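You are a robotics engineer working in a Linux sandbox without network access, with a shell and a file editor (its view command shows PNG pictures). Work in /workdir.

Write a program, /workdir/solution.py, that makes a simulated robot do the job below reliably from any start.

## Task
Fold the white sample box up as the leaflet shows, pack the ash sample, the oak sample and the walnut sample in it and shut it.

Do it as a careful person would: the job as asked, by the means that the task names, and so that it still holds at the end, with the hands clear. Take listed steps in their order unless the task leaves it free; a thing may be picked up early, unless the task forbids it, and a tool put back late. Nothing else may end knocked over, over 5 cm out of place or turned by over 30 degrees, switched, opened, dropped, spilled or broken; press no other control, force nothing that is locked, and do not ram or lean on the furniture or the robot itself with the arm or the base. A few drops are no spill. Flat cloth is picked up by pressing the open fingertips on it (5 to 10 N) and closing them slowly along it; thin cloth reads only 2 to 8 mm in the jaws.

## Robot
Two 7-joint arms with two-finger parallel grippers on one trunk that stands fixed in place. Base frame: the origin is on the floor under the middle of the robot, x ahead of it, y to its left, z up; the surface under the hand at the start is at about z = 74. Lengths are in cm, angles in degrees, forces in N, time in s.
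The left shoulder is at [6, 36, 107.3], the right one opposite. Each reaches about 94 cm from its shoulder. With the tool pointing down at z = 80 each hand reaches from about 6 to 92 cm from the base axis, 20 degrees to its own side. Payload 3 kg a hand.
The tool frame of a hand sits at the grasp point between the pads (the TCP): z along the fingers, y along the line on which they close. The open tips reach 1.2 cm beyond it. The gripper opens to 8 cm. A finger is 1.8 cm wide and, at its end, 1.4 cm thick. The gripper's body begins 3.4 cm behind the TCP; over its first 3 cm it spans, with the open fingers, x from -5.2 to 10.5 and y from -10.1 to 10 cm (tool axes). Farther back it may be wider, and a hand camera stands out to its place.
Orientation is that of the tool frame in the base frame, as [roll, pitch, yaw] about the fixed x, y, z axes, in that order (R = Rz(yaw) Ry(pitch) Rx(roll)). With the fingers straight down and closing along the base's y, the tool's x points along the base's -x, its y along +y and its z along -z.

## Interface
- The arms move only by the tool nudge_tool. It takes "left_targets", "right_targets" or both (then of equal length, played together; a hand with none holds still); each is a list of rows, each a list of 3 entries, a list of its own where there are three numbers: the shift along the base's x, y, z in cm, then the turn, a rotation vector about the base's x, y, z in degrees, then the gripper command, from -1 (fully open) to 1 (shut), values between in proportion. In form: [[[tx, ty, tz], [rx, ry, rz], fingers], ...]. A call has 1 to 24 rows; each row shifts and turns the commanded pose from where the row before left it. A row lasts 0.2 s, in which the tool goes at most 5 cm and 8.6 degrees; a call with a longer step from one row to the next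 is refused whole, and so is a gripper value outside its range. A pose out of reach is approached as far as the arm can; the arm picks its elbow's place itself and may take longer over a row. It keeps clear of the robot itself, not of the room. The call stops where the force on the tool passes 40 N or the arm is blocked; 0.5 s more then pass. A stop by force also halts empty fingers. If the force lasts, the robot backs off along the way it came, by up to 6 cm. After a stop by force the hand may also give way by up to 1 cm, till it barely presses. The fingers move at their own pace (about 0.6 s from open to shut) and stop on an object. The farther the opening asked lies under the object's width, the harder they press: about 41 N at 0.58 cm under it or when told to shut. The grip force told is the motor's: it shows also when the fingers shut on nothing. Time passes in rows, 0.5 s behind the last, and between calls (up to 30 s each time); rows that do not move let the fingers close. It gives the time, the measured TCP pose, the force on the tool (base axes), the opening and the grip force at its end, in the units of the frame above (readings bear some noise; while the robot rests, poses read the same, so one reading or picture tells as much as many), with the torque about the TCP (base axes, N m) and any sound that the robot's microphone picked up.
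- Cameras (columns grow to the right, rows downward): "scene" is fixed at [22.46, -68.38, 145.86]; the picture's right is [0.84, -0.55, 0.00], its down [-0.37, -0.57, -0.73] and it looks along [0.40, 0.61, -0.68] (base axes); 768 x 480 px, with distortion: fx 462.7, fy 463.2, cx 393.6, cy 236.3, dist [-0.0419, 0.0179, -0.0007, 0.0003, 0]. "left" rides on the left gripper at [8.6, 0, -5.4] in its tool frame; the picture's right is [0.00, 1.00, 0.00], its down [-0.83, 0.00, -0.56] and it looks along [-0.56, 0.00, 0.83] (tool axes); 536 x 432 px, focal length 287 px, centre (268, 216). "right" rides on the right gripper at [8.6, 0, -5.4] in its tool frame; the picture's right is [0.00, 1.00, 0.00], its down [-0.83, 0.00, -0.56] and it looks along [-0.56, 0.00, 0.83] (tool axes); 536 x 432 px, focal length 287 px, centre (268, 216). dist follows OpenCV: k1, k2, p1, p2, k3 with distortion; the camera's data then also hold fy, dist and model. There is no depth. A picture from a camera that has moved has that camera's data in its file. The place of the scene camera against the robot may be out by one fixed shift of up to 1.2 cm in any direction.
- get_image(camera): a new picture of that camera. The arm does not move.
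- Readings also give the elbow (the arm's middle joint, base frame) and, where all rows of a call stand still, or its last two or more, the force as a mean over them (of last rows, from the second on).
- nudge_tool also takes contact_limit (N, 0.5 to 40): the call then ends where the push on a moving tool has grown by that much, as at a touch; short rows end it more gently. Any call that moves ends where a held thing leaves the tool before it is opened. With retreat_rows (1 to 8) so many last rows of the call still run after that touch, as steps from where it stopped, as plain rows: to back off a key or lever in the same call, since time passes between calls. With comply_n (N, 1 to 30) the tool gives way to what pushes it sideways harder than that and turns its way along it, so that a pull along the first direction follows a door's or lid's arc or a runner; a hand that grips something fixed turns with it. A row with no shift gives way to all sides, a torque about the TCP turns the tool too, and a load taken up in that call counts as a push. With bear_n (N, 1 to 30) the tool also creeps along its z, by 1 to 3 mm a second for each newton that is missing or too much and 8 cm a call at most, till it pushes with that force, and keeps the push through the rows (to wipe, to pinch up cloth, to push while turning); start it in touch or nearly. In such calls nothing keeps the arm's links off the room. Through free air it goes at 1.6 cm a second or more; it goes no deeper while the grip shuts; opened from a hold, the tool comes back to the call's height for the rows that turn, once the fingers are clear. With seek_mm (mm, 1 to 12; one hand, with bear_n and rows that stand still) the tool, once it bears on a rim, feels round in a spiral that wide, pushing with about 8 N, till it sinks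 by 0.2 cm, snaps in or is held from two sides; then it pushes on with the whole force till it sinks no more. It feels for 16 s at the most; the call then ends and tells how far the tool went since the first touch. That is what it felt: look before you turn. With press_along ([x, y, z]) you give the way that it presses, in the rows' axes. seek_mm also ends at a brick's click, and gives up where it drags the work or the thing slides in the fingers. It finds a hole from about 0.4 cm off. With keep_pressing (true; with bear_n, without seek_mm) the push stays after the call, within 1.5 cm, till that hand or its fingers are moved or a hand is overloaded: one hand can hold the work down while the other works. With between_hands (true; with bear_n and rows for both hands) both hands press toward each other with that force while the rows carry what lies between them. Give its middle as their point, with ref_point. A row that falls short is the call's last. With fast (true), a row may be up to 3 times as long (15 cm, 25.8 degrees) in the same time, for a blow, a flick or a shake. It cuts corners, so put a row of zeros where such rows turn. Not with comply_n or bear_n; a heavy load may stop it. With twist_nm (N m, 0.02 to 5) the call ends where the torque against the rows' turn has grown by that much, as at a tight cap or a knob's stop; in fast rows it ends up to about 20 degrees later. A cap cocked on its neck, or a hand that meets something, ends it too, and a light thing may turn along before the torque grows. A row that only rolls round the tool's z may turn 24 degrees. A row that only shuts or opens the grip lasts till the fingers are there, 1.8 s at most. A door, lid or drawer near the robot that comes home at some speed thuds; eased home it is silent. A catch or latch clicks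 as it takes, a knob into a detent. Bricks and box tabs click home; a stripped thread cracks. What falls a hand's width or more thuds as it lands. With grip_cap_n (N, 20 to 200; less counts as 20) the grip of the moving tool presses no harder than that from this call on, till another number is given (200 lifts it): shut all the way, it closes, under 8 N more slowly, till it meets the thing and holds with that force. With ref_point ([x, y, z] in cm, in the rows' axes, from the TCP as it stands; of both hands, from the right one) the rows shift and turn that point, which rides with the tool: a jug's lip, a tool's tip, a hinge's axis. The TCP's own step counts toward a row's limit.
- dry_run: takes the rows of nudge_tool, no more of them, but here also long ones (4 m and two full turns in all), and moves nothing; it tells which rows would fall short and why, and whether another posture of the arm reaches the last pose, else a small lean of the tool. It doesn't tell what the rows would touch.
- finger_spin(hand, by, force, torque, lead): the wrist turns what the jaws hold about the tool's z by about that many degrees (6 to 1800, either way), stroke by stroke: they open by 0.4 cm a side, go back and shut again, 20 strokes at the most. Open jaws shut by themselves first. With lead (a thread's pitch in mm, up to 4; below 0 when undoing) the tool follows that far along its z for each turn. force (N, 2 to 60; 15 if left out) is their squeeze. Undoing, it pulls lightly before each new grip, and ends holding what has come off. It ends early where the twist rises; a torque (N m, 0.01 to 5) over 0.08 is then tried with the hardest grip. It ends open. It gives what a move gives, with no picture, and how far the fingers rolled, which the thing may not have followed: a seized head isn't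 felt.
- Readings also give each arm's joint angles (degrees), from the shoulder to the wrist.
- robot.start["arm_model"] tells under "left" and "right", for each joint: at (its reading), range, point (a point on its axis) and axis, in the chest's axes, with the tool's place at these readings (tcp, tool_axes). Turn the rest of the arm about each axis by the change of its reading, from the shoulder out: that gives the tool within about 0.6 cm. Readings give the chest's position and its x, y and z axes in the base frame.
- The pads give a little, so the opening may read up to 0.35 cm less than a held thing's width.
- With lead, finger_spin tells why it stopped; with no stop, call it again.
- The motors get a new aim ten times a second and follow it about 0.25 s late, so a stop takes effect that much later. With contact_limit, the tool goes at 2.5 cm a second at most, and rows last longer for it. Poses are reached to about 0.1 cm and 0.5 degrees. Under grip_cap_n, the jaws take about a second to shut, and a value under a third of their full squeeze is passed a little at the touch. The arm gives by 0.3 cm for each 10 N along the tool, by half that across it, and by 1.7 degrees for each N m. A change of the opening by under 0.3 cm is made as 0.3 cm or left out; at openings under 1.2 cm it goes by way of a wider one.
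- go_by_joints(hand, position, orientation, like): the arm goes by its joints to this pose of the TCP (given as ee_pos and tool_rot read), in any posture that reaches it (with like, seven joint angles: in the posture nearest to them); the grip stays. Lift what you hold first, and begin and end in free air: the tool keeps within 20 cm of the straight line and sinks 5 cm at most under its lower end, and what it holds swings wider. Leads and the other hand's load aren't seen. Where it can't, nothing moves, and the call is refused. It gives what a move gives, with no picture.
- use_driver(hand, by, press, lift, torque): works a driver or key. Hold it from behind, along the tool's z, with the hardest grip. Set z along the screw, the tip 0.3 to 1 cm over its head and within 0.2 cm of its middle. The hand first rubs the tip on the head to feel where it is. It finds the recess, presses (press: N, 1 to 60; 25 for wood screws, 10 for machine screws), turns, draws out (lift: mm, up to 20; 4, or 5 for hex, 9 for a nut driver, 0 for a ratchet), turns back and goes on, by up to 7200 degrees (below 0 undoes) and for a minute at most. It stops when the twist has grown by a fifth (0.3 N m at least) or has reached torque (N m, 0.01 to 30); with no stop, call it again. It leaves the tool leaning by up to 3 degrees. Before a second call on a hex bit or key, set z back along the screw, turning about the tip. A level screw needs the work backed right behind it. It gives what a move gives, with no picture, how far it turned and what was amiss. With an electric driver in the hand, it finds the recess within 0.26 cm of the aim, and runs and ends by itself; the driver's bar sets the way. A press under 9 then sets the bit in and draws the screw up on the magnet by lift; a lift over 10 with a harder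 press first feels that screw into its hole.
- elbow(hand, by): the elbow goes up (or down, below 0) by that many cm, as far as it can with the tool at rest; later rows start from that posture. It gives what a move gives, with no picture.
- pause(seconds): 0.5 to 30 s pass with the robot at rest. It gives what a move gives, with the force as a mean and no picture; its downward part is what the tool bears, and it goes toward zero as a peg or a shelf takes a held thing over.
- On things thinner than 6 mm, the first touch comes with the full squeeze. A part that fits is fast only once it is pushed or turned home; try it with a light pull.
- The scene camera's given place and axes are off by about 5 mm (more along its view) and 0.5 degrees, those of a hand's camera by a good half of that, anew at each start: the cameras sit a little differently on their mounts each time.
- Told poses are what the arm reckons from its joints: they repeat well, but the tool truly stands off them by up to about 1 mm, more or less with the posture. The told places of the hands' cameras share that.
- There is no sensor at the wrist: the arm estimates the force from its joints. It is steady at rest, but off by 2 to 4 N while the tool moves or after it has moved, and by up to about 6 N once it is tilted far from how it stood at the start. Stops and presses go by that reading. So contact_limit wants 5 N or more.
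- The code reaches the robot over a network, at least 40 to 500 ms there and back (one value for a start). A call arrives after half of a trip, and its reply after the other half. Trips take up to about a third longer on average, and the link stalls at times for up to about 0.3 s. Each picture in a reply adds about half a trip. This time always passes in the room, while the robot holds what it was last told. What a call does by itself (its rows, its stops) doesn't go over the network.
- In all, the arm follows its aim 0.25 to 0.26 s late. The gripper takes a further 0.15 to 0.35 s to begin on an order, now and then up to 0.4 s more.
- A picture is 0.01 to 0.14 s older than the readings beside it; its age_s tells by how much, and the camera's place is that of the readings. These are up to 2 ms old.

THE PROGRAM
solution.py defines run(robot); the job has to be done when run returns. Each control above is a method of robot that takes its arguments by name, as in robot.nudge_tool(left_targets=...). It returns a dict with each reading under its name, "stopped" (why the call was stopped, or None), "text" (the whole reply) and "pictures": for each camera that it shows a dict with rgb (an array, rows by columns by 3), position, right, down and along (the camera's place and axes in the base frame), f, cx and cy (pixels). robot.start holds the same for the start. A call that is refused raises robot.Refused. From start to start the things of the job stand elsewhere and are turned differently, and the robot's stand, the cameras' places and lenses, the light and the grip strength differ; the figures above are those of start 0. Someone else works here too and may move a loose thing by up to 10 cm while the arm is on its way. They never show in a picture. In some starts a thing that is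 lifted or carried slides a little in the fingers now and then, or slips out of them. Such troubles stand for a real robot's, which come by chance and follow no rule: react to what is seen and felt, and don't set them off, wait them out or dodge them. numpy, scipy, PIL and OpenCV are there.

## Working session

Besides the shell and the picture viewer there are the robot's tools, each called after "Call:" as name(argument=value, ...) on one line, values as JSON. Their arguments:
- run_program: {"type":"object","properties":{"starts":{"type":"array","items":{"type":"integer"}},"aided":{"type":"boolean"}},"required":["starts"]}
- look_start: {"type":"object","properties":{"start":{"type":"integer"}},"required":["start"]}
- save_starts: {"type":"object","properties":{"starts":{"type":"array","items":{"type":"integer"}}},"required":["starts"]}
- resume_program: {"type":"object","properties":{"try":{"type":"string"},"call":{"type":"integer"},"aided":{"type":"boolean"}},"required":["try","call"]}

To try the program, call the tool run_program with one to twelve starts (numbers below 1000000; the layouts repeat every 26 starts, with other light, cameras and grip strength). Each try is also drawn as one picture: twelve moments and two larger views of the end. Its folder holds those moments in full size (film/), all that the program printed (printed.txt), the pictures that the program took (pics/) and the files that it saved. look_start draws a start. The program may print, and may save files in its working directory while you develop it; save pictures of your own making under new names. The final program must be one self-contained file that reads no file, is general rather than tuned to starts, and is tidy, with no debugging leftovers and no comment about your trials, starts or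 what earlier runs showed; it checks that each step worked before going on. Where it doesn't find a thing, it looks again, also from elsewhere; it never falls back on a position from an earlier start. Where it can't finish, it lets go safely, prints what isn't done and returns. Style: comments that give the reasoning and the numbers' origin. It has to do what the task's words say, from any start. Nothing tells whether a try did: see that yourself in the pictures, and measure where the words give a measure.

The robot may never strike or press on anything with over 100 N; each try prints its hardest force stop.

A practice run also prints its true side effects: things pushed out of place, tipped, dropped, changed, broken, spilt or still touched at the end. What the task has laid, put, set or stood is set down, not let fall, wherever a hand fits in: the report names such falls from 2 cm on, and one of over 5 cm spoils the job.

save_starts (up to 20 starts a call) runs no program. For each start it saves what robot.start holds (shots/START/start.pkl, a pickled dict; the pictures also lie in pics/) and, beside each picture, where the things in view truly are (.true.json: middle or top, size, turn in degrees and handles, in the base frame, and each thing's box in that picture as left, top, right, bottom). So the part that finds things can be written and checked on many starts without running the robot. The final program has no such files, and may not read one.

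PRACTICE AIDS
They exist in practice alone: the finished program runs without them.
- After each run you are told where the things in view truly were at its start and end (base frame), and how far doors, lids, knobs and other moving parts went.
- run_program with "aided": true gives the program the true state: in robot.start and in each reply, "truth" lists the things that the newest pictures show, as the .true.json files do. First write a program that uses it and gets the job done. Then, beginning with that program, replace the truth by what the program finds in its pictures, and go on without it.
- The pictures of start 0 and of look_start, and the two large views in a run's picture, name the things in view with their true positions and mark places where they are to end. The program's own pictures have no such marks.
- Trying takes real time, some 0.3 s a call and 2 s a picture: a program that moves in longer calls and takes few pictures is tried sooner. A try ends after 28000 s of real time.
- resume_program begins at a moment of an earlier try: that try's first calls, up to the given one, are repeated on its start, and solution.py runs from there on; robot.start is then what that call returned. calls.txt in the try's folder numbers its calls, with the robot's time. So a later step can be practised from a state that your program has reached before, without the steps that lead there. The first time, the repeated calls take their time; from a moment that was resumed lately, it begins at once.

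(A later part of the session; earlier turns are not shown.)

```bash
cd /workdir && sed -n 380,710p src/e_job.py
```

```text
        if hand is self.left:
            self.right.withdraw()
        if hand.go(way[0] + 1.0 * Z, NARROW):
            hand.move(way[0] + -0.3 * Z, step=0.2, contact_limit=5)
            z = hand.pose.p[2] + 0.03
            hand.move(hand.pose.at_height(z))
            if hand.move(*[pose.at_height(z) for pose in way[1:]], step=0.6, contact_limit=12):
                self.box = box
            hand.move(hand.pose + (way[0].p - way[1].p) / 2 + 0.3 * Z)
        if hand is self.left:
            hand.withdraw()

    def place_blank(self):
        def placed():
            return np.all(np.abs(self.misplacement(self.box)) < (0.9, 0.9, 1.5))

        self.overlook()
        self.achieve('moving the blank within reach', placed, self.push_blank, self.overlook, tries=16)

    # ----- Folding ---------------------------------------------------------------------------------------

    def hold(self, hand, x, y, lean, newtons):
        """Presses the card onto the table with open fingers, whose two tips keep it from turning."""
        pose = self.at((x, y, CARD), hand.outward, (0, lean * hand.side))
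        if not hand.go(pose + 1.3 * Z, OPEN):
            raise Blocked
        hand.move(pose + -1.0 * Z, step=0.3, contact_limit=8)
        hand.press(newtons, -Z, settle=8, keep_pressing=True)

    def pinch(self, hand, pose, opening, **options):
        """Shuts the fingers on a standing panel."""
        if not hand.go(pose, opening):
            raise Blocked
        hand.move(opening=0, **options)
        if not 0.1 < hand.width < 0.7:
            hand.move(opening=opening)
            raise Blocked

    def let_go(self, hand):
        if hand.opening < NARROW:
            hand.move(opening=3.2)
        hand.rise(13)

    def overhangs(self, x, y):
        return self.box.point((x, y, 0))[0] < self.edge - 0.5

    def fold_sides(self):
        """Leaflet step 2. The floor is held close by while the sides are lifted, which leaves no room to fold them
        right over; for that the front wall is held instead."""
        def raise_side():
            self.hold(self.left, 0, 4.5, 15, 26)
            rim = Rim(self, self.right, (9.15 * sign, -4.5), sign * X, 4.95, 90, (0, -20 if sign > 0 else -15))
            rim.lift(self.overhangs(14.1 * sign, -4.5))
            rim.fold(55, 70, 0, rim.tilt)

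        def fold_side():
            self.hold(self.left, 0, 16.6, 10, 20)
            rim = Rim(self, self.right, (9.15 * sign, 3), sign * X, 4.95, 90, (0, -15))
            rim.meet(self.box[name])
            rim.fold(self.box[name], 143, 12)

        for act, enough in ((raise_side, 22), (fold_side, 76)):
            for name, sign in (('far side', 1), ('near side', -1)):
                self.achieve(f'folding up the {name}', lambda: self.box[name] > enough, act,
                             lambda: self.look(self.right, -12, name))

    def push_ear(self, hand, sign, end):
        """Sweeps an ear round to 150 degrees with the shut fingers.

        They push low down and lean away from it at first: a push on its top would tip the side over instead.
        """
        def pose(angle, off=0.0):
            along, behind = vec(-sign * sind(angle), end * cosd(angle), 0), vec(sign * cosd(angle), end * sind(angle), 0)
            early = np.clip((105 - angle) / 30, 0, 1)
            half = FINGER_HALF_WIDTH * abs(cosd(angle)) + FINGER_THICKNESS * abs(sind(angle))
            tip = vec(9.25 * sign, 8.32 * end, 1.6 - 0.6 * early) + 4.2 * along + behind * (CARD / 2 + half + off)
            return self.at(tip, 0, behind[:2] * early * (8 + 9 * abs(sind(angle))))

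        if not hand.go(pose(0, 1.5), 0):
            raise Blocked
        if hand.move(*map(pose, np.linspace(0, 150, 11)), step=1.3, contact_limit=15):
            hand.wait(4)
            hand.move(*[pose(angle, 0.5) for angle in np.linspace(150, 105, 4)], step=1.5)

    def fold_ears(self):
        """Leaflet step 3. Each hand folds the ears at its own end while the other holds the far end down."""
        def fold():
            self.hold(holder, 0, y, 10, 20)
            self.push_ear(hand, sign, hand.side)

        for end, hand, holder, y in (('back', self.right, self.left, 16.6), ('front', self.left, self.right, -19)):
            for side, sign in (('far', 1), ('near', -1)):
                name = f'{side} {end} ear'
                self.achieve(f'folding in the {name}', lambda: self.box[name] > 72, fold,
                             lambda: self.look(hand, 12 * hand.side, f'{side} side', name))
            if hand is self.right:
                holder.rise(13)

    def raise_front(self):
        """Leaflet step 4. Front wall, wall top and inner wall are lifted as one strip, 10.2 cm long."""
        hand = self.left
        rim = Rim(self, hand, (-1, 8.66), Y, 10.2, 0)
        # A hard pass on the inner wall's own arc lifts the edge a little; a gentler, wider one bends the strip at its root.
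        rim.touch_down(11)
        rim.prise(15, (15, 29), 5.3)
        rim.back_off()
        rim.touch_down(0)
        rim.prise(9, (15, 30), 8.0)
        rim.length = 9.6  # the strip bows a little under the push
        rim.fold(38, 82, 6, rim.tilt)

    def roll_over(self):
        """Leaflet step 5. One finger's back pushes the strip upright and bends it over the ears. That brings the
        other finger down outside the front wall, so that closing them presses the two walls together."""
        hand, opening = self.left, 5.3

        def pose(y, z):
            return self.at((0, y, z), 0, part=(0, -opening / 2 - FINGER_THICKNESS, TIP))

        def behind(angle, off=0.0):
            return pose(8.66 + 10.2 * cosd(angle) + off, 10.2 * sind(angle) - 1.2)

        start = min(self.box['front wall'], 60)
        if not (hand.go(behind(start, 2.0), opening, over=13)
                and hand.move(*map(behind, np.linspace(start, 88, 7)), step=1.0, contact_limit=15)):
            raise Blocked
        hand.move(pose(7.0, 8.4), pose(5.5, 7.0), pose(4.3, 5.4), pose(4.3, 2.3), step=0.7, contact_limit=25)
        for width in (4, 3, 2.3):
            hand.move(opening=width)
        self.let_go(self.right)  # the box has to be free to settle between the fingers
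        hand.move(self.at((0, 8.3, 1.4), 0), step=0.3)
        hand.move(opening=0, grip_cap_n=200)
        # Rocking the grip drives the inner wall's foot home, till the tabs click into their slots.
        upright = hand.pose
        for lean in (4, -4, 8, -8, 0, 10, -10, 0, 12, -12):
            if 'click' in hand.reply['text']:
                break
            hand.move(Pose(upright.p, upright.yaw, (0, lean)))
        hand.move(upright)
        hand.move(opening=4)

    def fold_front(self):
        def held(act):
            self.pinch(self.right, self.at((-9.15, -4, 2.6), 90, (0, -15)), 4, grip_cap_n=200)
            act()

        def check():
            self.look(self.left, 12, 'front wall', 'wall top', 'inner wall')

        def check_locked():
            locked = {'front wall': 89.5, 'wall top': 79.5, 'inner wall': 100, 'far side': 89.5, 'near side': 89.5,
                      'far front ear': 90, 'near front ear': 90}
            for name, angle in locked.items():
                self.box[name] = angle
            self.look(self.left, 12, 'front wall')

        self.achieve('raising the front wall', lambda: self.box['front wall'] > 25, lambda: held(self.raise_front), check)
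        self.achieve('locking the front wall', lambda: self.box['front wall'] > 85, lambda: held(self.roll_over), check_locked)

    def fold_lid_rims(self):
        """Leaflet step 6. The wings have to stand square to go in past the sides. The flap is left at about 60
        degrees: then it presses on the front wall from inside, which is what keeps the lid shut."""
        def fold():
            self.hold(self.left, x, -16, 10, 30)
            angle = self.box[name]
            if sign:
                rim = Rim(self, self.right, (8.68 * sign, -25), sign * X, 4.2, 90, (0, -12))
            else:
                rim = Rim(self, self.right, (0, -29.85), -Y, 4.25, 90, opening=NARROW)
            if angle < 22:
                rim.lift(self.overhangs(12.9 * sign, -25))
            else:
                rim.meet(angle)
            more = 2 * (enough + 3 - angle) if angle > enough - 12 else 0  # it has been folded once, not far enough
            rim.fold(55 if angle < 22 else angle, goal + more, 12, 8 if sign else 5)

        for name, sign, x, goal, enough in (('far wing', 1, -1.3, 154, 87), ('near wing', -1, 1.3, 154, 87),
                                            ('flap', 0, 1.3, 101, 50)):
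            self.achieve(f'folding up the {name}', lambda: self.box[name] > enough, fold,
                         lambda: self.look(self.right, -27, name))

    @staticmethod
    def on_lid(raised, along, off=0.0):
        """A point `along` the lid and `off` its inner side, when back wall and lid are raised by so much in all.

        The back wall goes first, until it meets the ears at 90 degrees.
        """
        return (vec(0, -8.66, CARD / 2) + arc(-Y, 4.89, min(raised, 90)) + arc(-Y, along, raised)
                + arc(-Y, off, raised + 90))

    def raise_back(self):
        """Leaflet step 7. The lid is swung up by its far wing while the other hand holds the near side."""
        def wing(angle):
            return self.at(self.on_lid(angle, 12.3, 3.0) + 8.55 * X, 90, (0, np.interp(angle, (0, 88), (-5, 42))), (0, 0, 0.4))

        def act():
            hand, start = self.right, self.box['back wall']
            self.pinch(self.left, self.at((-9.15, 4, 2.6), -90, (0, 18)), 4, grip_cap_n=200)
            self.pinch(hand, wing(start), 3.2, grip_cap_n=20)
            if hand.move(*map(wing, np.linspace(start, 88, 12)), step=1.0, contact_limit=15):
                hand.wait(10)
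                hand.move(*map(wing, np.linspace(88, 55, 5)), step=1.5)
            hand.move(opening=3.2)
            hand.move(hand.pose + -7 * hand.pose.axes[:, 2])
            self.let_go(self.left)

        self.achieve('raising the back wall', lambda: self.box['back wall'] > 22, act,
                     lambda: self.look(self.right, -22, 'back wall', 'lid', height=27))
        self.right.withdraw()

    # ----- Packing and shutting --------------------------------------------------------------------------

    def look_inside(self):
        self.look(self.left, 6, height=15)
        seen = samples_in(self.left.view(), self.box.centre, (8, 6))
        return [sample for sample in seen if np.all(np.abs(self.box.local(sample.centre)) < 8)]

    def pack(self):
        """Lays the samples side by side, from front to back. There is no room for fingers beside the walls, so the
        first two go in near the middle and are then pushed apart."""
        hand, inside = self.left, []

        def place(x):
            return self.at((x, -0.6, CARD + 0.5), -90)

        def side_of(sample):
            """1 or -1 for a sample that lies straight in one half of the box, otherwise 0."""
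            x, y, _ = self.box.local(sample.centre)
            straight = abs(wrap(sample['turn'] - self.box['turn'] - 90, 180)) < 12 and -2.5 < y < 1
            return int(np.sign(x)) if straight and abs(x) > 3 else 0

        def spread():
            if hand.go(place(0), 0, over=9):
                hand.move(opening=4.8)  # the fingers' backs leave a gap of 8 cm
                hand.move(opening=4)
            hand.rise(9)

        def act():
            free = [side for side in (1, -1) if side not in map(side_of, inside)]
            astray = [sample for sample in inside if not side_of(sample)]
            if free and astray:
                return self.bring(astray[0], place(3.7 * free[0]), over=2.5, floor=CARD)
            if not free and min(abs(self.box.local(sample.centre)[0]) for sample in inside) < 5.6:
                return spread()
            self.find_samples(3 - len(inside))
            sample = max(self.samples, key=lambda sample: sample.shade)  # ash is the palest, walnut the darkest
            if not self.can_grasp(sample, self.others(sample)):
                return self.drag(sample)
            self.bring(sample, place(3.7 * free[0] if free else 0), over=6)

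        def check():
            inside[:] = self.look_inside()

        self.achieve('packing the samples', lambda: len(inside) == 3, act, check, tries=12)

    def close_lid(self):
        """Leaflet step 8. The right hand swings the lid over, and the left one tucks the flap in."""
        left, right = self.left, self.right

        def closer(gape):
            """The front finger is on the lid; toward the end the rear one comes to lie behind the back wall."""
            tilt = np.interp(gape, (0, 24, 60), (11, 34, 30))
            along = np.interp(gape, (0, 24, 30, 70, 130), (9.1, 9.0, 9.0, 14.0, 15.0))
            return self.at(self.on_lid(180 - gape, along, -CARD / 2), 0, (0, -tilt), (0, OPEN / 2 + FINGER_THICKNESS, TIP))

        def facing(point):
            return self.at(point, -90, (0, 25), (-FINGER_HALF_WIDTH, 0, TIP))

        def tucker(gape, flap, along=3.4, off=0.0):
            """On the flap's outside. The rear finger of the other hand has nudged the box 0.5 cm forward by then."""
            return facing(self.on_lid(180 - gape, 16.3) + 0.5 * Y + arc(-Y, along, 180 - gape + flap)
                          + arc(-Y, CARD / 2 + off, 90 - gape + flap))

        gape, flap = min(180 - self.box['back wall'] - 0.77 * self.box['lid'], 146), self.box['flap']
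        if not left.go(facing((0, 10.5, 4.3)), 6):
            raise Blocked
        left.move(facing((0, 8.9, 4.3)), step=0.3)  # keeps the light box from sliding away while the lid comes over
        if not (right.go(closer(max(gape, 52)) + -3 * Y, OPEN, over=24)
                and right.move(*map(closer, np.linspace(max(gape, 52), 52, 14)), step=1.0, contact_limit=20)):
            raise Blocked
        left.move(facing((0, 14.5, 4.3)))
        right.move(*map(closer, np.linspace(52, 24, 8)), step=0.7, contact_limit=20)
        left.move(tucker(24, flap, off=1.5) + 3 * Y, tucker(24, flap, off=1.0))
        # At 105 degrees the flap's edge passes 0.6 cm inside the wall's top. The finger slides up it as it sinks.
        left.move(*[tucker(24, angle) for angle in np.linspace(flap, 105, 8)], step=0.4, contact_limit=15)
        for gape, along in ((20, 3.4), (17, 3.2), (14, 2.6), (12, 2.1)):
            right.move(closer(gape), step=0.4)
            left.move(tucker(gape, 105, along), step=0.4)
        left.move(left.pose + vec(0, 4, 1), step=1.0)
        if right.move(*map(closer, np.linspace(12, 0, 5)), step=0.3, contact_limit=25):
            right.wait(15)  # the creases of back wall and lid lose some of their spring meanwhile
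        right.move(right.pose + vec(0, -1, 2), step=0.3)

    def shut(self):
        def check():
            self.right.withdraw()
            self.right.wait(8)
            for name, angle in (('back wall', 90), ('lid', 90), ('flap', 90)):
                self.box[name] = angle
            self.look(self.left, 14, 'lid', height=16)
            if self.box['lid'] < 85:
                self.box['flap'] = 60
                self.look(self.right, -14, 'back wall', 'lid', height=30)

        self.achieve('shutting the lid', lambda: self.box['lid'] > 85, self.close_lid, check, tries=3)


def run(robot):
    job = Job(robot)
    steps = [job.survey, job.clear_table, job.place_blank, job.calibrate, job.fold_sides, job.fold_ears, job.fold_front,
             job.fold_lid_rims, job.raise_back, job.pack, job.shut]
    try:
        while steps:
            steps[0]()
            steps.pop(0)
        print('The box is folded, packed and shut.')
    except (Stuck, robot.Refused) as trouble:
        print(f'Gave up at: {trouble}. Not done:', ', '.join(step.__name__.replace('_', ' ') for step in steps))
    for hand in (job.left, job.right):
        job.let_go(hand)
    for hand in (job.left, job.right):
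        hand.withdraw()
```

```bash
cd /workdir; cat dev/aid.py dev/logw.py dev/mk.sh dev/vt.py dev/mock.py dev/kin.py
```

```text
import pickle
np.set_printoptions(suppress=True, linewidth=200, precision=2)
SH={'left side':'LS','right side':'RS','left front ear':'LFE','right front ear':'RFE','left back ear':'LBE','right back ear':'RBE','front wall':'FW','wall top':'WT','inner wall':'IW','back wall':'BW','lid':'LID','left lid wing':'LW','right lid wing':'RW','lid flap':'FL'}
PIV={'LS':(9.15,0),'RS':(-9.15,0),'FW':(0,8.66),'BW':(0,-8.66)}
class Box:
    def __init__(s,x=0,y=0,turn=0,z=74.0): s.c=vec(x,y,z); s.turn=turn
    @property
    def R(s): return rot(Z,s.turn)
    def point(s,p): return s.c+s.R@np.asarray(p,float)
    def local(s,p): return (np.asarray(p,float)-s.c)@s.R
    def pose(s,p,yaw,lean=(0,0),ref=(0,0,1.2)):
        q=Pose(s.point(p),yaw+s.turn,s.R[:2,:2]@np.array(lean,float))
        return q+-(q.R@np.array(ref,float))
class Rig:
    def __init__(s,robot,yaws=(0,0)):
        s.robot=robot; s.reply=robot.start; s.T={}; s.box=Box(); s.a={}
        s.left=Hand(s,'left',yaws[0]); s.right=Hand(s,'right',yaws[1]); s.upd(robot.start)
    def call(s,name,**kw):
        r=getattr(s.robot,name)(**kw)
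        if name=='get_image': return r
        s.reply=r
        ex=' | '.join(l for l in s.reply['text'].split('\n') if l.strip() and not l.startswith(('t:','left_','right_','chest')) and 'joints allow' not in l and not l.startswith('stops so far') and 'as was asked' not in l and name!='get_image')
        if ex: print('   !',len(s.robot.L),ex[:170])
        return s.reply
    def upd(s,r):
        got={}
        for t in r.get('truth',[]) or []:
            n=t['name'].replace('white sample box','').strip() or 'box'; got[SH.get(n,n)]=t
        s.T.update(got)
        if 'box' in got:
            c=vec(*got['box']['centre']); th=(got['box']['yaw']-180+180)%360-180
            k=[n for n in PIV if n in got]
            if len(k)>=3:
                P=np.array([PIV[n] for n in k]); Q=np.array([got[n]['pivot'][:2] for n in k])
                H=(P-P.mean(0)).T@(Q-Q.mean(0)); th=math.degrees(math.atan2(H[0,1]-H[1,0],H[0,0]+H[1,1]))
                c[:2]=Q.mean(0)-rot(Z,th)[:2,:2]@P.mean(0)
            s.box.c[:2]=c[:2]; s.box.turn=th
        s.a.update({k:got[k]['now'] for k in SH.values() if k in got})
        return got
    def look(s,msg='',cams=('scene',)):
        got={}
        for c in cams: got.update(s.upd(s.call('get_image',camera=c)))
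        print('[%d] %s t=%.0f box %s %.1f%s'%(len(s.robot.L),msg,s.reply['t'],s.box.c[:2],s.box.turn,' TILT %s'%got['box']['tilt'] if got.get('box',{}).get('tilt') else ''),
              ' '.join('%s=%.0f'%(k,got[k]['now']) if k in got else k+'?' for k in SH.values() if abs(s.a.get(k,0))>1.5))
    def info(s,h,msg=''):
        m=h.measured(); print('    ',msg,h.name[0],s.box.local(m.p),'err',(m.p-h.pose.p)@s.box.R,'F',h.read('wrist_force')@s.box.R,'w',h.read('gripper_width'))
    def pause(s,t): s.call('pause',seconds=t)

class Logged:
    """dev only: records every call to log.pkl"""
    def __init__(s,r): s._r=r; s.start=r.start; s.Refused=r.Refused; s.L=[]; s.tag=''
    def __getattr__(s,n):
        f=getattr(s._r,n)
        def g(**k):
            r=f(**k)
            s.L.append(dict(call=n,tag=s.tag,kw=k,r={a:b for a,b in r.items() if a!='pictures'}))
            return r
        return g
    def save(s): pickle.dump(s.L,open('log.pkl','wb'))
_run=run
def run(robot):
    r=Logged(robot)
    try: _run(r)
    finally: r.save()
cd /workdir; cat dev/motion.py dev/aid.py dev/steps.py dev/t1.py dev/logw.py > solution.py; python3 -m py_compile solution.py
import sys,glob,json,pickle,time
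import numpy as np,cv2
np.set_printoptions(suppress=True,linewidth=200,precision=2)
exec(''.join(open('/workdir/src/'+f).read() for f in ('a_base.py','b_model.py','c_vision.py')))
def start(s):
    st=pickle.load(open(f'/workdir/shots/{s}/start.pkl','rb')); T={}
    for f in glob.glob(f'/workdir/shots/{s}/pics/*.true.json'):
        for t in json.load(open(f))['things']: T[t['name']]=t
    return {c:View(st['pictures'][c],np.zeros(6)) for c in ('left','right')},T
def draw(view,things,k=1):
    im=cv2.resize(np.ascontiguousarray(np.asarray(view.picture['rgb'])[...,::-1]),None,fx=k,fy=k,interpolation=cv2.INTER_CUBIC)
    for t in things:
        marks,shown=view.in_sight(t); e=view.evidence(t,marks[None],0.2)[0]
        for p,s,v in zip(view.project(marks[:,0])[0],shown,e):
            if s: cv2.circle(im,tuple(((p+.5)*k*16-8).astype(int).tolist()),20,(0,200,0) if v>0.4 else (0,0,255),-1,cv2.LINE_AA,4)
    return im
def sheet(ims,cols):
    ims=list(ims)
    while len(ims)%cols: ims.append(ims[0]*0)
    cv2.imwrite('/workdir/v/a.png',np.vstack([np.hstack(ims[i:i+cols]) for i in range(0,len(ims),cols)]))
"""kinematic stand-in: reports reach, joint limits and arm/arm gaps of a program"""
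import sys,pickle,runpy,traceback; sys.path.insert(0,'/workdir/dev')
from kin import *
np.set_printoptions(suppress=True,linewidth=200,precision=1)
class Refused(Exception): pass
class Mock:
    Refused=Refused
    def __init__(s,start=10,box=None,log=None):
        s.M=model(start); d=pickle.load(open(f'/workdir/shots/{start}/start.pkl','rb')); s.d=d
        src=d if log is None else log
        s.q={h:np.radians(src[h+'_joint angles']) for h in s.M}; s.w={h:src[h+'_gripper_width'] for h in s.M}
        s.p={h:np.array(src[h+'_ee_pos']) for h in s.M}; s.R={h:Rot.from_euler('xyz',src[h+'_tool_rot'],degrees=True).as_matrix() for h in s.M}
        s.F={h:[0,0,0] for h in s.M}; s.box=box; s.t=0; s.n=0; s.start=dict(d); s.start.update(s.reply()); s.start['truth']=s.truth(); s.quiet=False
    def truth(s): return [dict(name='white sample box',centre=[s.box[0],s.box[1],74.1],yaw=s.box[2]+180,tilt=0)]+[dict(name=n+' sample',centre=c,yaw=y) for n,c,y in (('ash',[82,19.7,74.8],18),('oak',[59,27,74.8],-86),('walnut',[70.5,22.2,74.8],-104))] if s.box else []
    def reply(s,stopped=None):
        r=dict(stopped=stopped,text='',t=s.t)
        for h in s.M:
            r.update({h+'_ee_pos':list(s.p[h]),h+'_tool_rot':list(Rot.from_matrix(s.R[h]).as_euler('xyz',degrees=True)),h+'_wrist_force':s.F[h],h+'_wrist_torque':[0,0,0],h+'_gripper_width':s.w[h],h+'_grasp_force':0,h+'_joint angles':list(np.degrees(s.q[h]))})
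            r[h+'_elbow']=list(s.M[h].fk(s.q[h])[2][3])
        return r
    def get_image(s,camera): s.n+=1; return dict(truth=s.truth(),pictures=s.d['pictures'],text='')
    def pause(s,seconds): s.n+=1; s.t+=seconds; return s.reply()
    def elbow(s,hand,by):
        s.n+=1; h=hand; a=s.M[h]; z=a.fk(s.q[h])[2][3][2]+by; sg=1 if h=='left' else -1
        for k in range(200):
            pe,Re,P,Ax=a.fk(s.q[h]); J=np.vstack([np.cross(Ax,pe-P).T,30*Ax.T]); n=np.linalg.svd(J)[2][-1]
            v=sum(np.cross(Ax[i],P[3]-P[i])*n[i] for i in range(3)); need=z-P[3][2]
            if need*by<=0: break
            d=np.sign(v[2]*by) if abs(v[2])>0.1*np.linalg.norm(v) or by>0 else np.sign(v[1]*sg)
            s.q[h],e=a.ik(s.p[h],s.R[h],s.q[h]+0.02*d*n)
        return s.reply()
    def go_by_joints(s,hand,position,orientation,like):
        s.n+=1; h=hand; a=s.M[h]; p=np.array(position); R=Rot.from_euler('xyz',orientation,degrees=True).as_matrix(); qp=np.radians(like)
        q,e=a.ik(p,R,qp,it=120,pull=0.2,qp=qp); worst=(99,); dev=0; low=0; q0=s.q[h]; p0=s.p[h]
        for k in np.linspace(0,1,15):
            s.q[h]=q0+k*(q-q0); pe=a.fk(s.q[h])[0]; u=(p-p0); t=np.clip((pe-p0)@u/max(u@u,1e-9),0,1); dev=max(dev,np.linalg.norm(pe-p0-t*u)); low=min(low,pe[2]-min(p[2],p0[2]))
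            d,u,v=gap(*[body(s.M[x],s.q[x],s.w[x]) for x in s.M]); worst=min(worst,(d,NAMES[u],NAMES[v]))
        s.p[h]=p; s.R[h]=R; s.t+=3
        if e>0.3 or worst[0]<2.5 or dev>6 or low<-2: print('  MOCK',s.n,s.where(),'swing',h,'err %.1f dev %.1f low %.1f'%(e,dev,low),'gap %.1f %s/%s'%worst,np.degrees(q).round())
        return s.reply()
    def where(s): return '>'.join(f.name+':%d'%f.lineno for f in traceback.extract_stack() if f.filename.endswith('solution.py') and f.name not in('g','call','move','run','bear','swing'))
    def nudge_tool(s,left_targets=None,right_targets=None,**k):
        s.n+=1; T={h:t for h,t in (('left',left_targets),('right',right_targets)) if t}
        n=len(next(iter(T.values()))); assert 1<=n<=24 and all(len(t)==n for t in T.values())
        for h in T: s.F[h]=list(-k['bear_n']*np.array(k['press_along'])) if 'bear_n' in k else [0,0,0]
        worst=(99,); bad={}; stopped=None; low=99
        for i in range(n):
            for h,t in T.items():
                d,rv,g=t[i]; assert np.linalg.norm(d)<=5.001 and np.linalg.norm(rv)<=8.6 and -1<=g<=1,(d,rv,g)
                s.p[h]=s.p[h]+d; s.R[h]=Rot.from_rotvec(rv,degrees=True).as_matrix()@s.R[h]; s.w[h]=4*(1-g)
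                tips=min((s.p[h]+s.R[h]@np.array([0,sg*(s.w[h]/2+1.0),1.2]))[2] for sg in (-1,1))
                if 'contact_limit' in k:
                    if d[2]<-0.05 and tips<74.1 and k['contact_limit']<8.5 and not (k['contact_limit']==8 and d[2]<-0.35): s.p[h][2]+=74.1-tips; stopped='touch'
                    if abs(d[2])<0.01 and k['contact_limit']==6 and (i+1)*np.linalg.norm(d)>0.55: stopped='touch'
                s.q[h],e=s.M[h].ik(s.p[h],s.R[h],s.q[h],it=30)
                if e>0.3: bad[h]='%s unreachable by %.1f q=%s'%(h,e,np.degrees(s.q[h]).round())
                elif np.degrees(s.q[h][3])<35: bad.setdefault(h,'%s nearly stretched q4=%.0f'%(h,np.degrees(s.q[h][3])))
                elif np.degrees(s.q[h][5])<12: bad.setdefault(h,'%s wrist near singular q6=%.0f'%(h,np.degrees(s.q[h][5])))
                hs=hand_spheres(s.p[h],s.R[h],s.w[h])[:18]; low=min(low,(hs[:,2]-hs[:,3]).min()-74)
            d,u,v=gap(*[body(s.M[h],s.q[h],s.w[h]) for h in s.M]); worst=min(worst,(d,NAMES[u],NAMES[v]))
            s.t+=0.2
            if stopped: break
        s.t+=0.7
        if worst[0]<2.5 or bad or low<0.7:
            where=[f.name+':%d'%f.lineno for f in traceback.extract_stack() if f.filename.endswith('solution.py') and f.name not in('g','call','move','run','bear')]
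            print('  MOCK',s.n,'>'.join(where),'gap %.1f %s/%s'%worst if worst[0]<2.5 else '',*bad.values(),'low %.1f'%low if low<0.7 else '')
        return s.reply(stopped)
if __name__=='__main__':
    import os,io,contextlib; os.chdir('/tmp')
    box=tuple(map(float,sys.argv[1].split(',')))
    log=None
    if len(sys.argv)>2:
        import glob; L=pickle.load(open(glob.glob('/workdir/runs/'+sys.argv[2]+'*')[0]+'/log.pkl','rb'))
        log=[l['r'] for l in L[:int(sys.argv[3]) if len(sys.argv)>3 else None] if 'left_ee_pos' in l['r']][-1]
    m=Mock(10,box,log); f=io.StringIO()
    try:
        with contextlib.redirect_stdout(f): runpy.run_path('/workdir/solution.py')['run'](m)
    finally: print('\n'.join(l for l in f.getvalue().split('\n') if 'MOCK' in l)[:5000]); print('mock done',m.n,'calls',round(m.t),'s')
import numpy as np, pickle, math
from scipy.spatial.transform import Rotation as Rot
def rodr(a,t):
    K=np.array([[0,-a[2],a[1]],[a[2],0,-a[0]],[-a[1],a[0],0]]); return np.eye(3)+math.sin(t)*K+(1-math.cos(t))*K@K
class Arm:
    def __init__(s,m,chest=(0,0,107.3)):
        s.q0=np.radians(m['at']); s.lim=np.radians(m['range']); s.pt=np.array(m['point'])+chest
        s.ax=np.array(m['axis']); s.ax/=np.linalg.norm(s.ax,axis=1)[:,None]
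        s.tcp=np.array(m['tcp'])+chest; u,_,v=np.linalg.svd(np.array(m['tool_axes']).T); s.R0=u@v
    def fk(s,q):
        R=np.eye(3); t=np.zeros(3); P=[];Ax=[]
        for i in range(7):
            P.append(R@s.pt[i]+t); Ax.append(R@s.ax[i])
            Ri=rodr(s.ax[i],q[i]-s.q0[i]); t=t+R@(s.pt[i]-Ri@s.pt[i]); R=R@Ri
        return R@s.tcp+t,R@s.R0,np.array(P),np.array(Ax)
    def ik(s,p,R,q,it=40,pull=0.0,qp=None):
        q=q.copy()
        for k in range(it):
            pe,Re,P,Ax=s.fk(q)
            e=np.r_[p-pe,30*Rot.from_matrix(R@Re.T).as_rotvec()]
            if np.abs(e).max()<0.01 and not (pull and k<it-8): break
            J=np.vstack([np.cross(Ax,pe-P).T,30*Ax.T])
            n=np.linalg.norm(e); ee=e*min(1,6/max(n,1e-9))
            Ji=J.T@np.linalg.inv(J@J.T+0.5*np.eye(6)); dq=Ji@ee
            if pull and k<it-8: dq+=pull*(np.eye(7)-Ji@J)@(qp-q)
            q=np.clip(q+dq,s.lim[:,0],s.lim[:,1])
        return q,np.linalg.norm(e)
    def spheres(s,q):
        p,R,P,Ax=s.fk(q); S,U,E,W,F=P[1],P[2],P[3],P[4],P[6]
        n=lambda v:v/np.linalg.norm(v)
        z5=Ax[4]*np.sign(Ax[4]@(W-E)); sg=1 if s.pt[0,1]>0 else -1; y5=sg*Ax[5]; up=-R[:,2]; x6=n((F-W)-up*((F-W)@up))
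        o=[(S+(U-S)*k,6.5) for k in (0.3,0.55,0.8)]+[(E+Ax[3]*k,6.2) for k in (-5,0,5)]
        o+=[(W+z5*a+y5*b,r) for a,b,r in ((-32,0,6),(-26,0,6),(-21,2,5.8),(-16,5,4.6),(-11,7.5,3.6),(-6,8,4),(0,8,5),(0,4,5.2))]
        o+=[(W+x6*a+up*b+y5*c,r) for a,b,c,r in ((0,0,-0.5,4.7),(4.4,1.5,0,4.9),(8.8,3.7,0,4.6),(8.8,-1,0,4.7))]
        o+=[(p+R@np.array(c),r) for c,r in (((0,0,-13),4.6),((0,4*sg,-13),3.2),((0,7.3*sg,-13),3.0))]
        return np.array([np.r_[c,r] for c,r in o])
def hand_spheres(p,R,w):
    o=[((0,y,z),r) for y in np.linspace(-7.6,7.6,7) for z,r in ((-5.7,2.4),(-7.6,3.0))]
    o+=[((-3.7,0,z),1.8) for z in (-5.4,-7)]+[((8.8,0,-5.5),2.2),((5.5,0,-6.5),1.0)]
    for sg in (-1,1): o+=[((0,sg*(w/2+0.7),0.4),0.9),((0,sg*(w/2+0.9),-1),1.05),((0,sg*(w/2+1.3),-2.5),1.35)]
    return np.array([np.r_[p+R@np.array(c),r] for c,r in o])
def gap(a,b):
    d=np.linalg.norm(a[:,None,:3]-b[None,:,:3],axis=2)-a[:,3:]-b[:,3]
    i,j=np.unravel_index(d.argmin(),d.shape); return d[i,j],i,j
def model(start=0):
    d=pickle.load(open(f'/workdir/shots/{start}/start.pkl','rb'))
    return {h:Arm(d['arm_model'][h]) for h in ('left','right')}
def body(arm,q,w):
    p,R,_,_=arm.fk(q); return np.vstack([arm.spheres(q),hand_spheres(p,R,w)])
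NAMES=['upper']*3+['elbow']*3+['fore']*6+['wrist5']*2+['link6']*4+['link7']*3+['hand']*14+['block']*2+['cam']*2+['finger']*6
```

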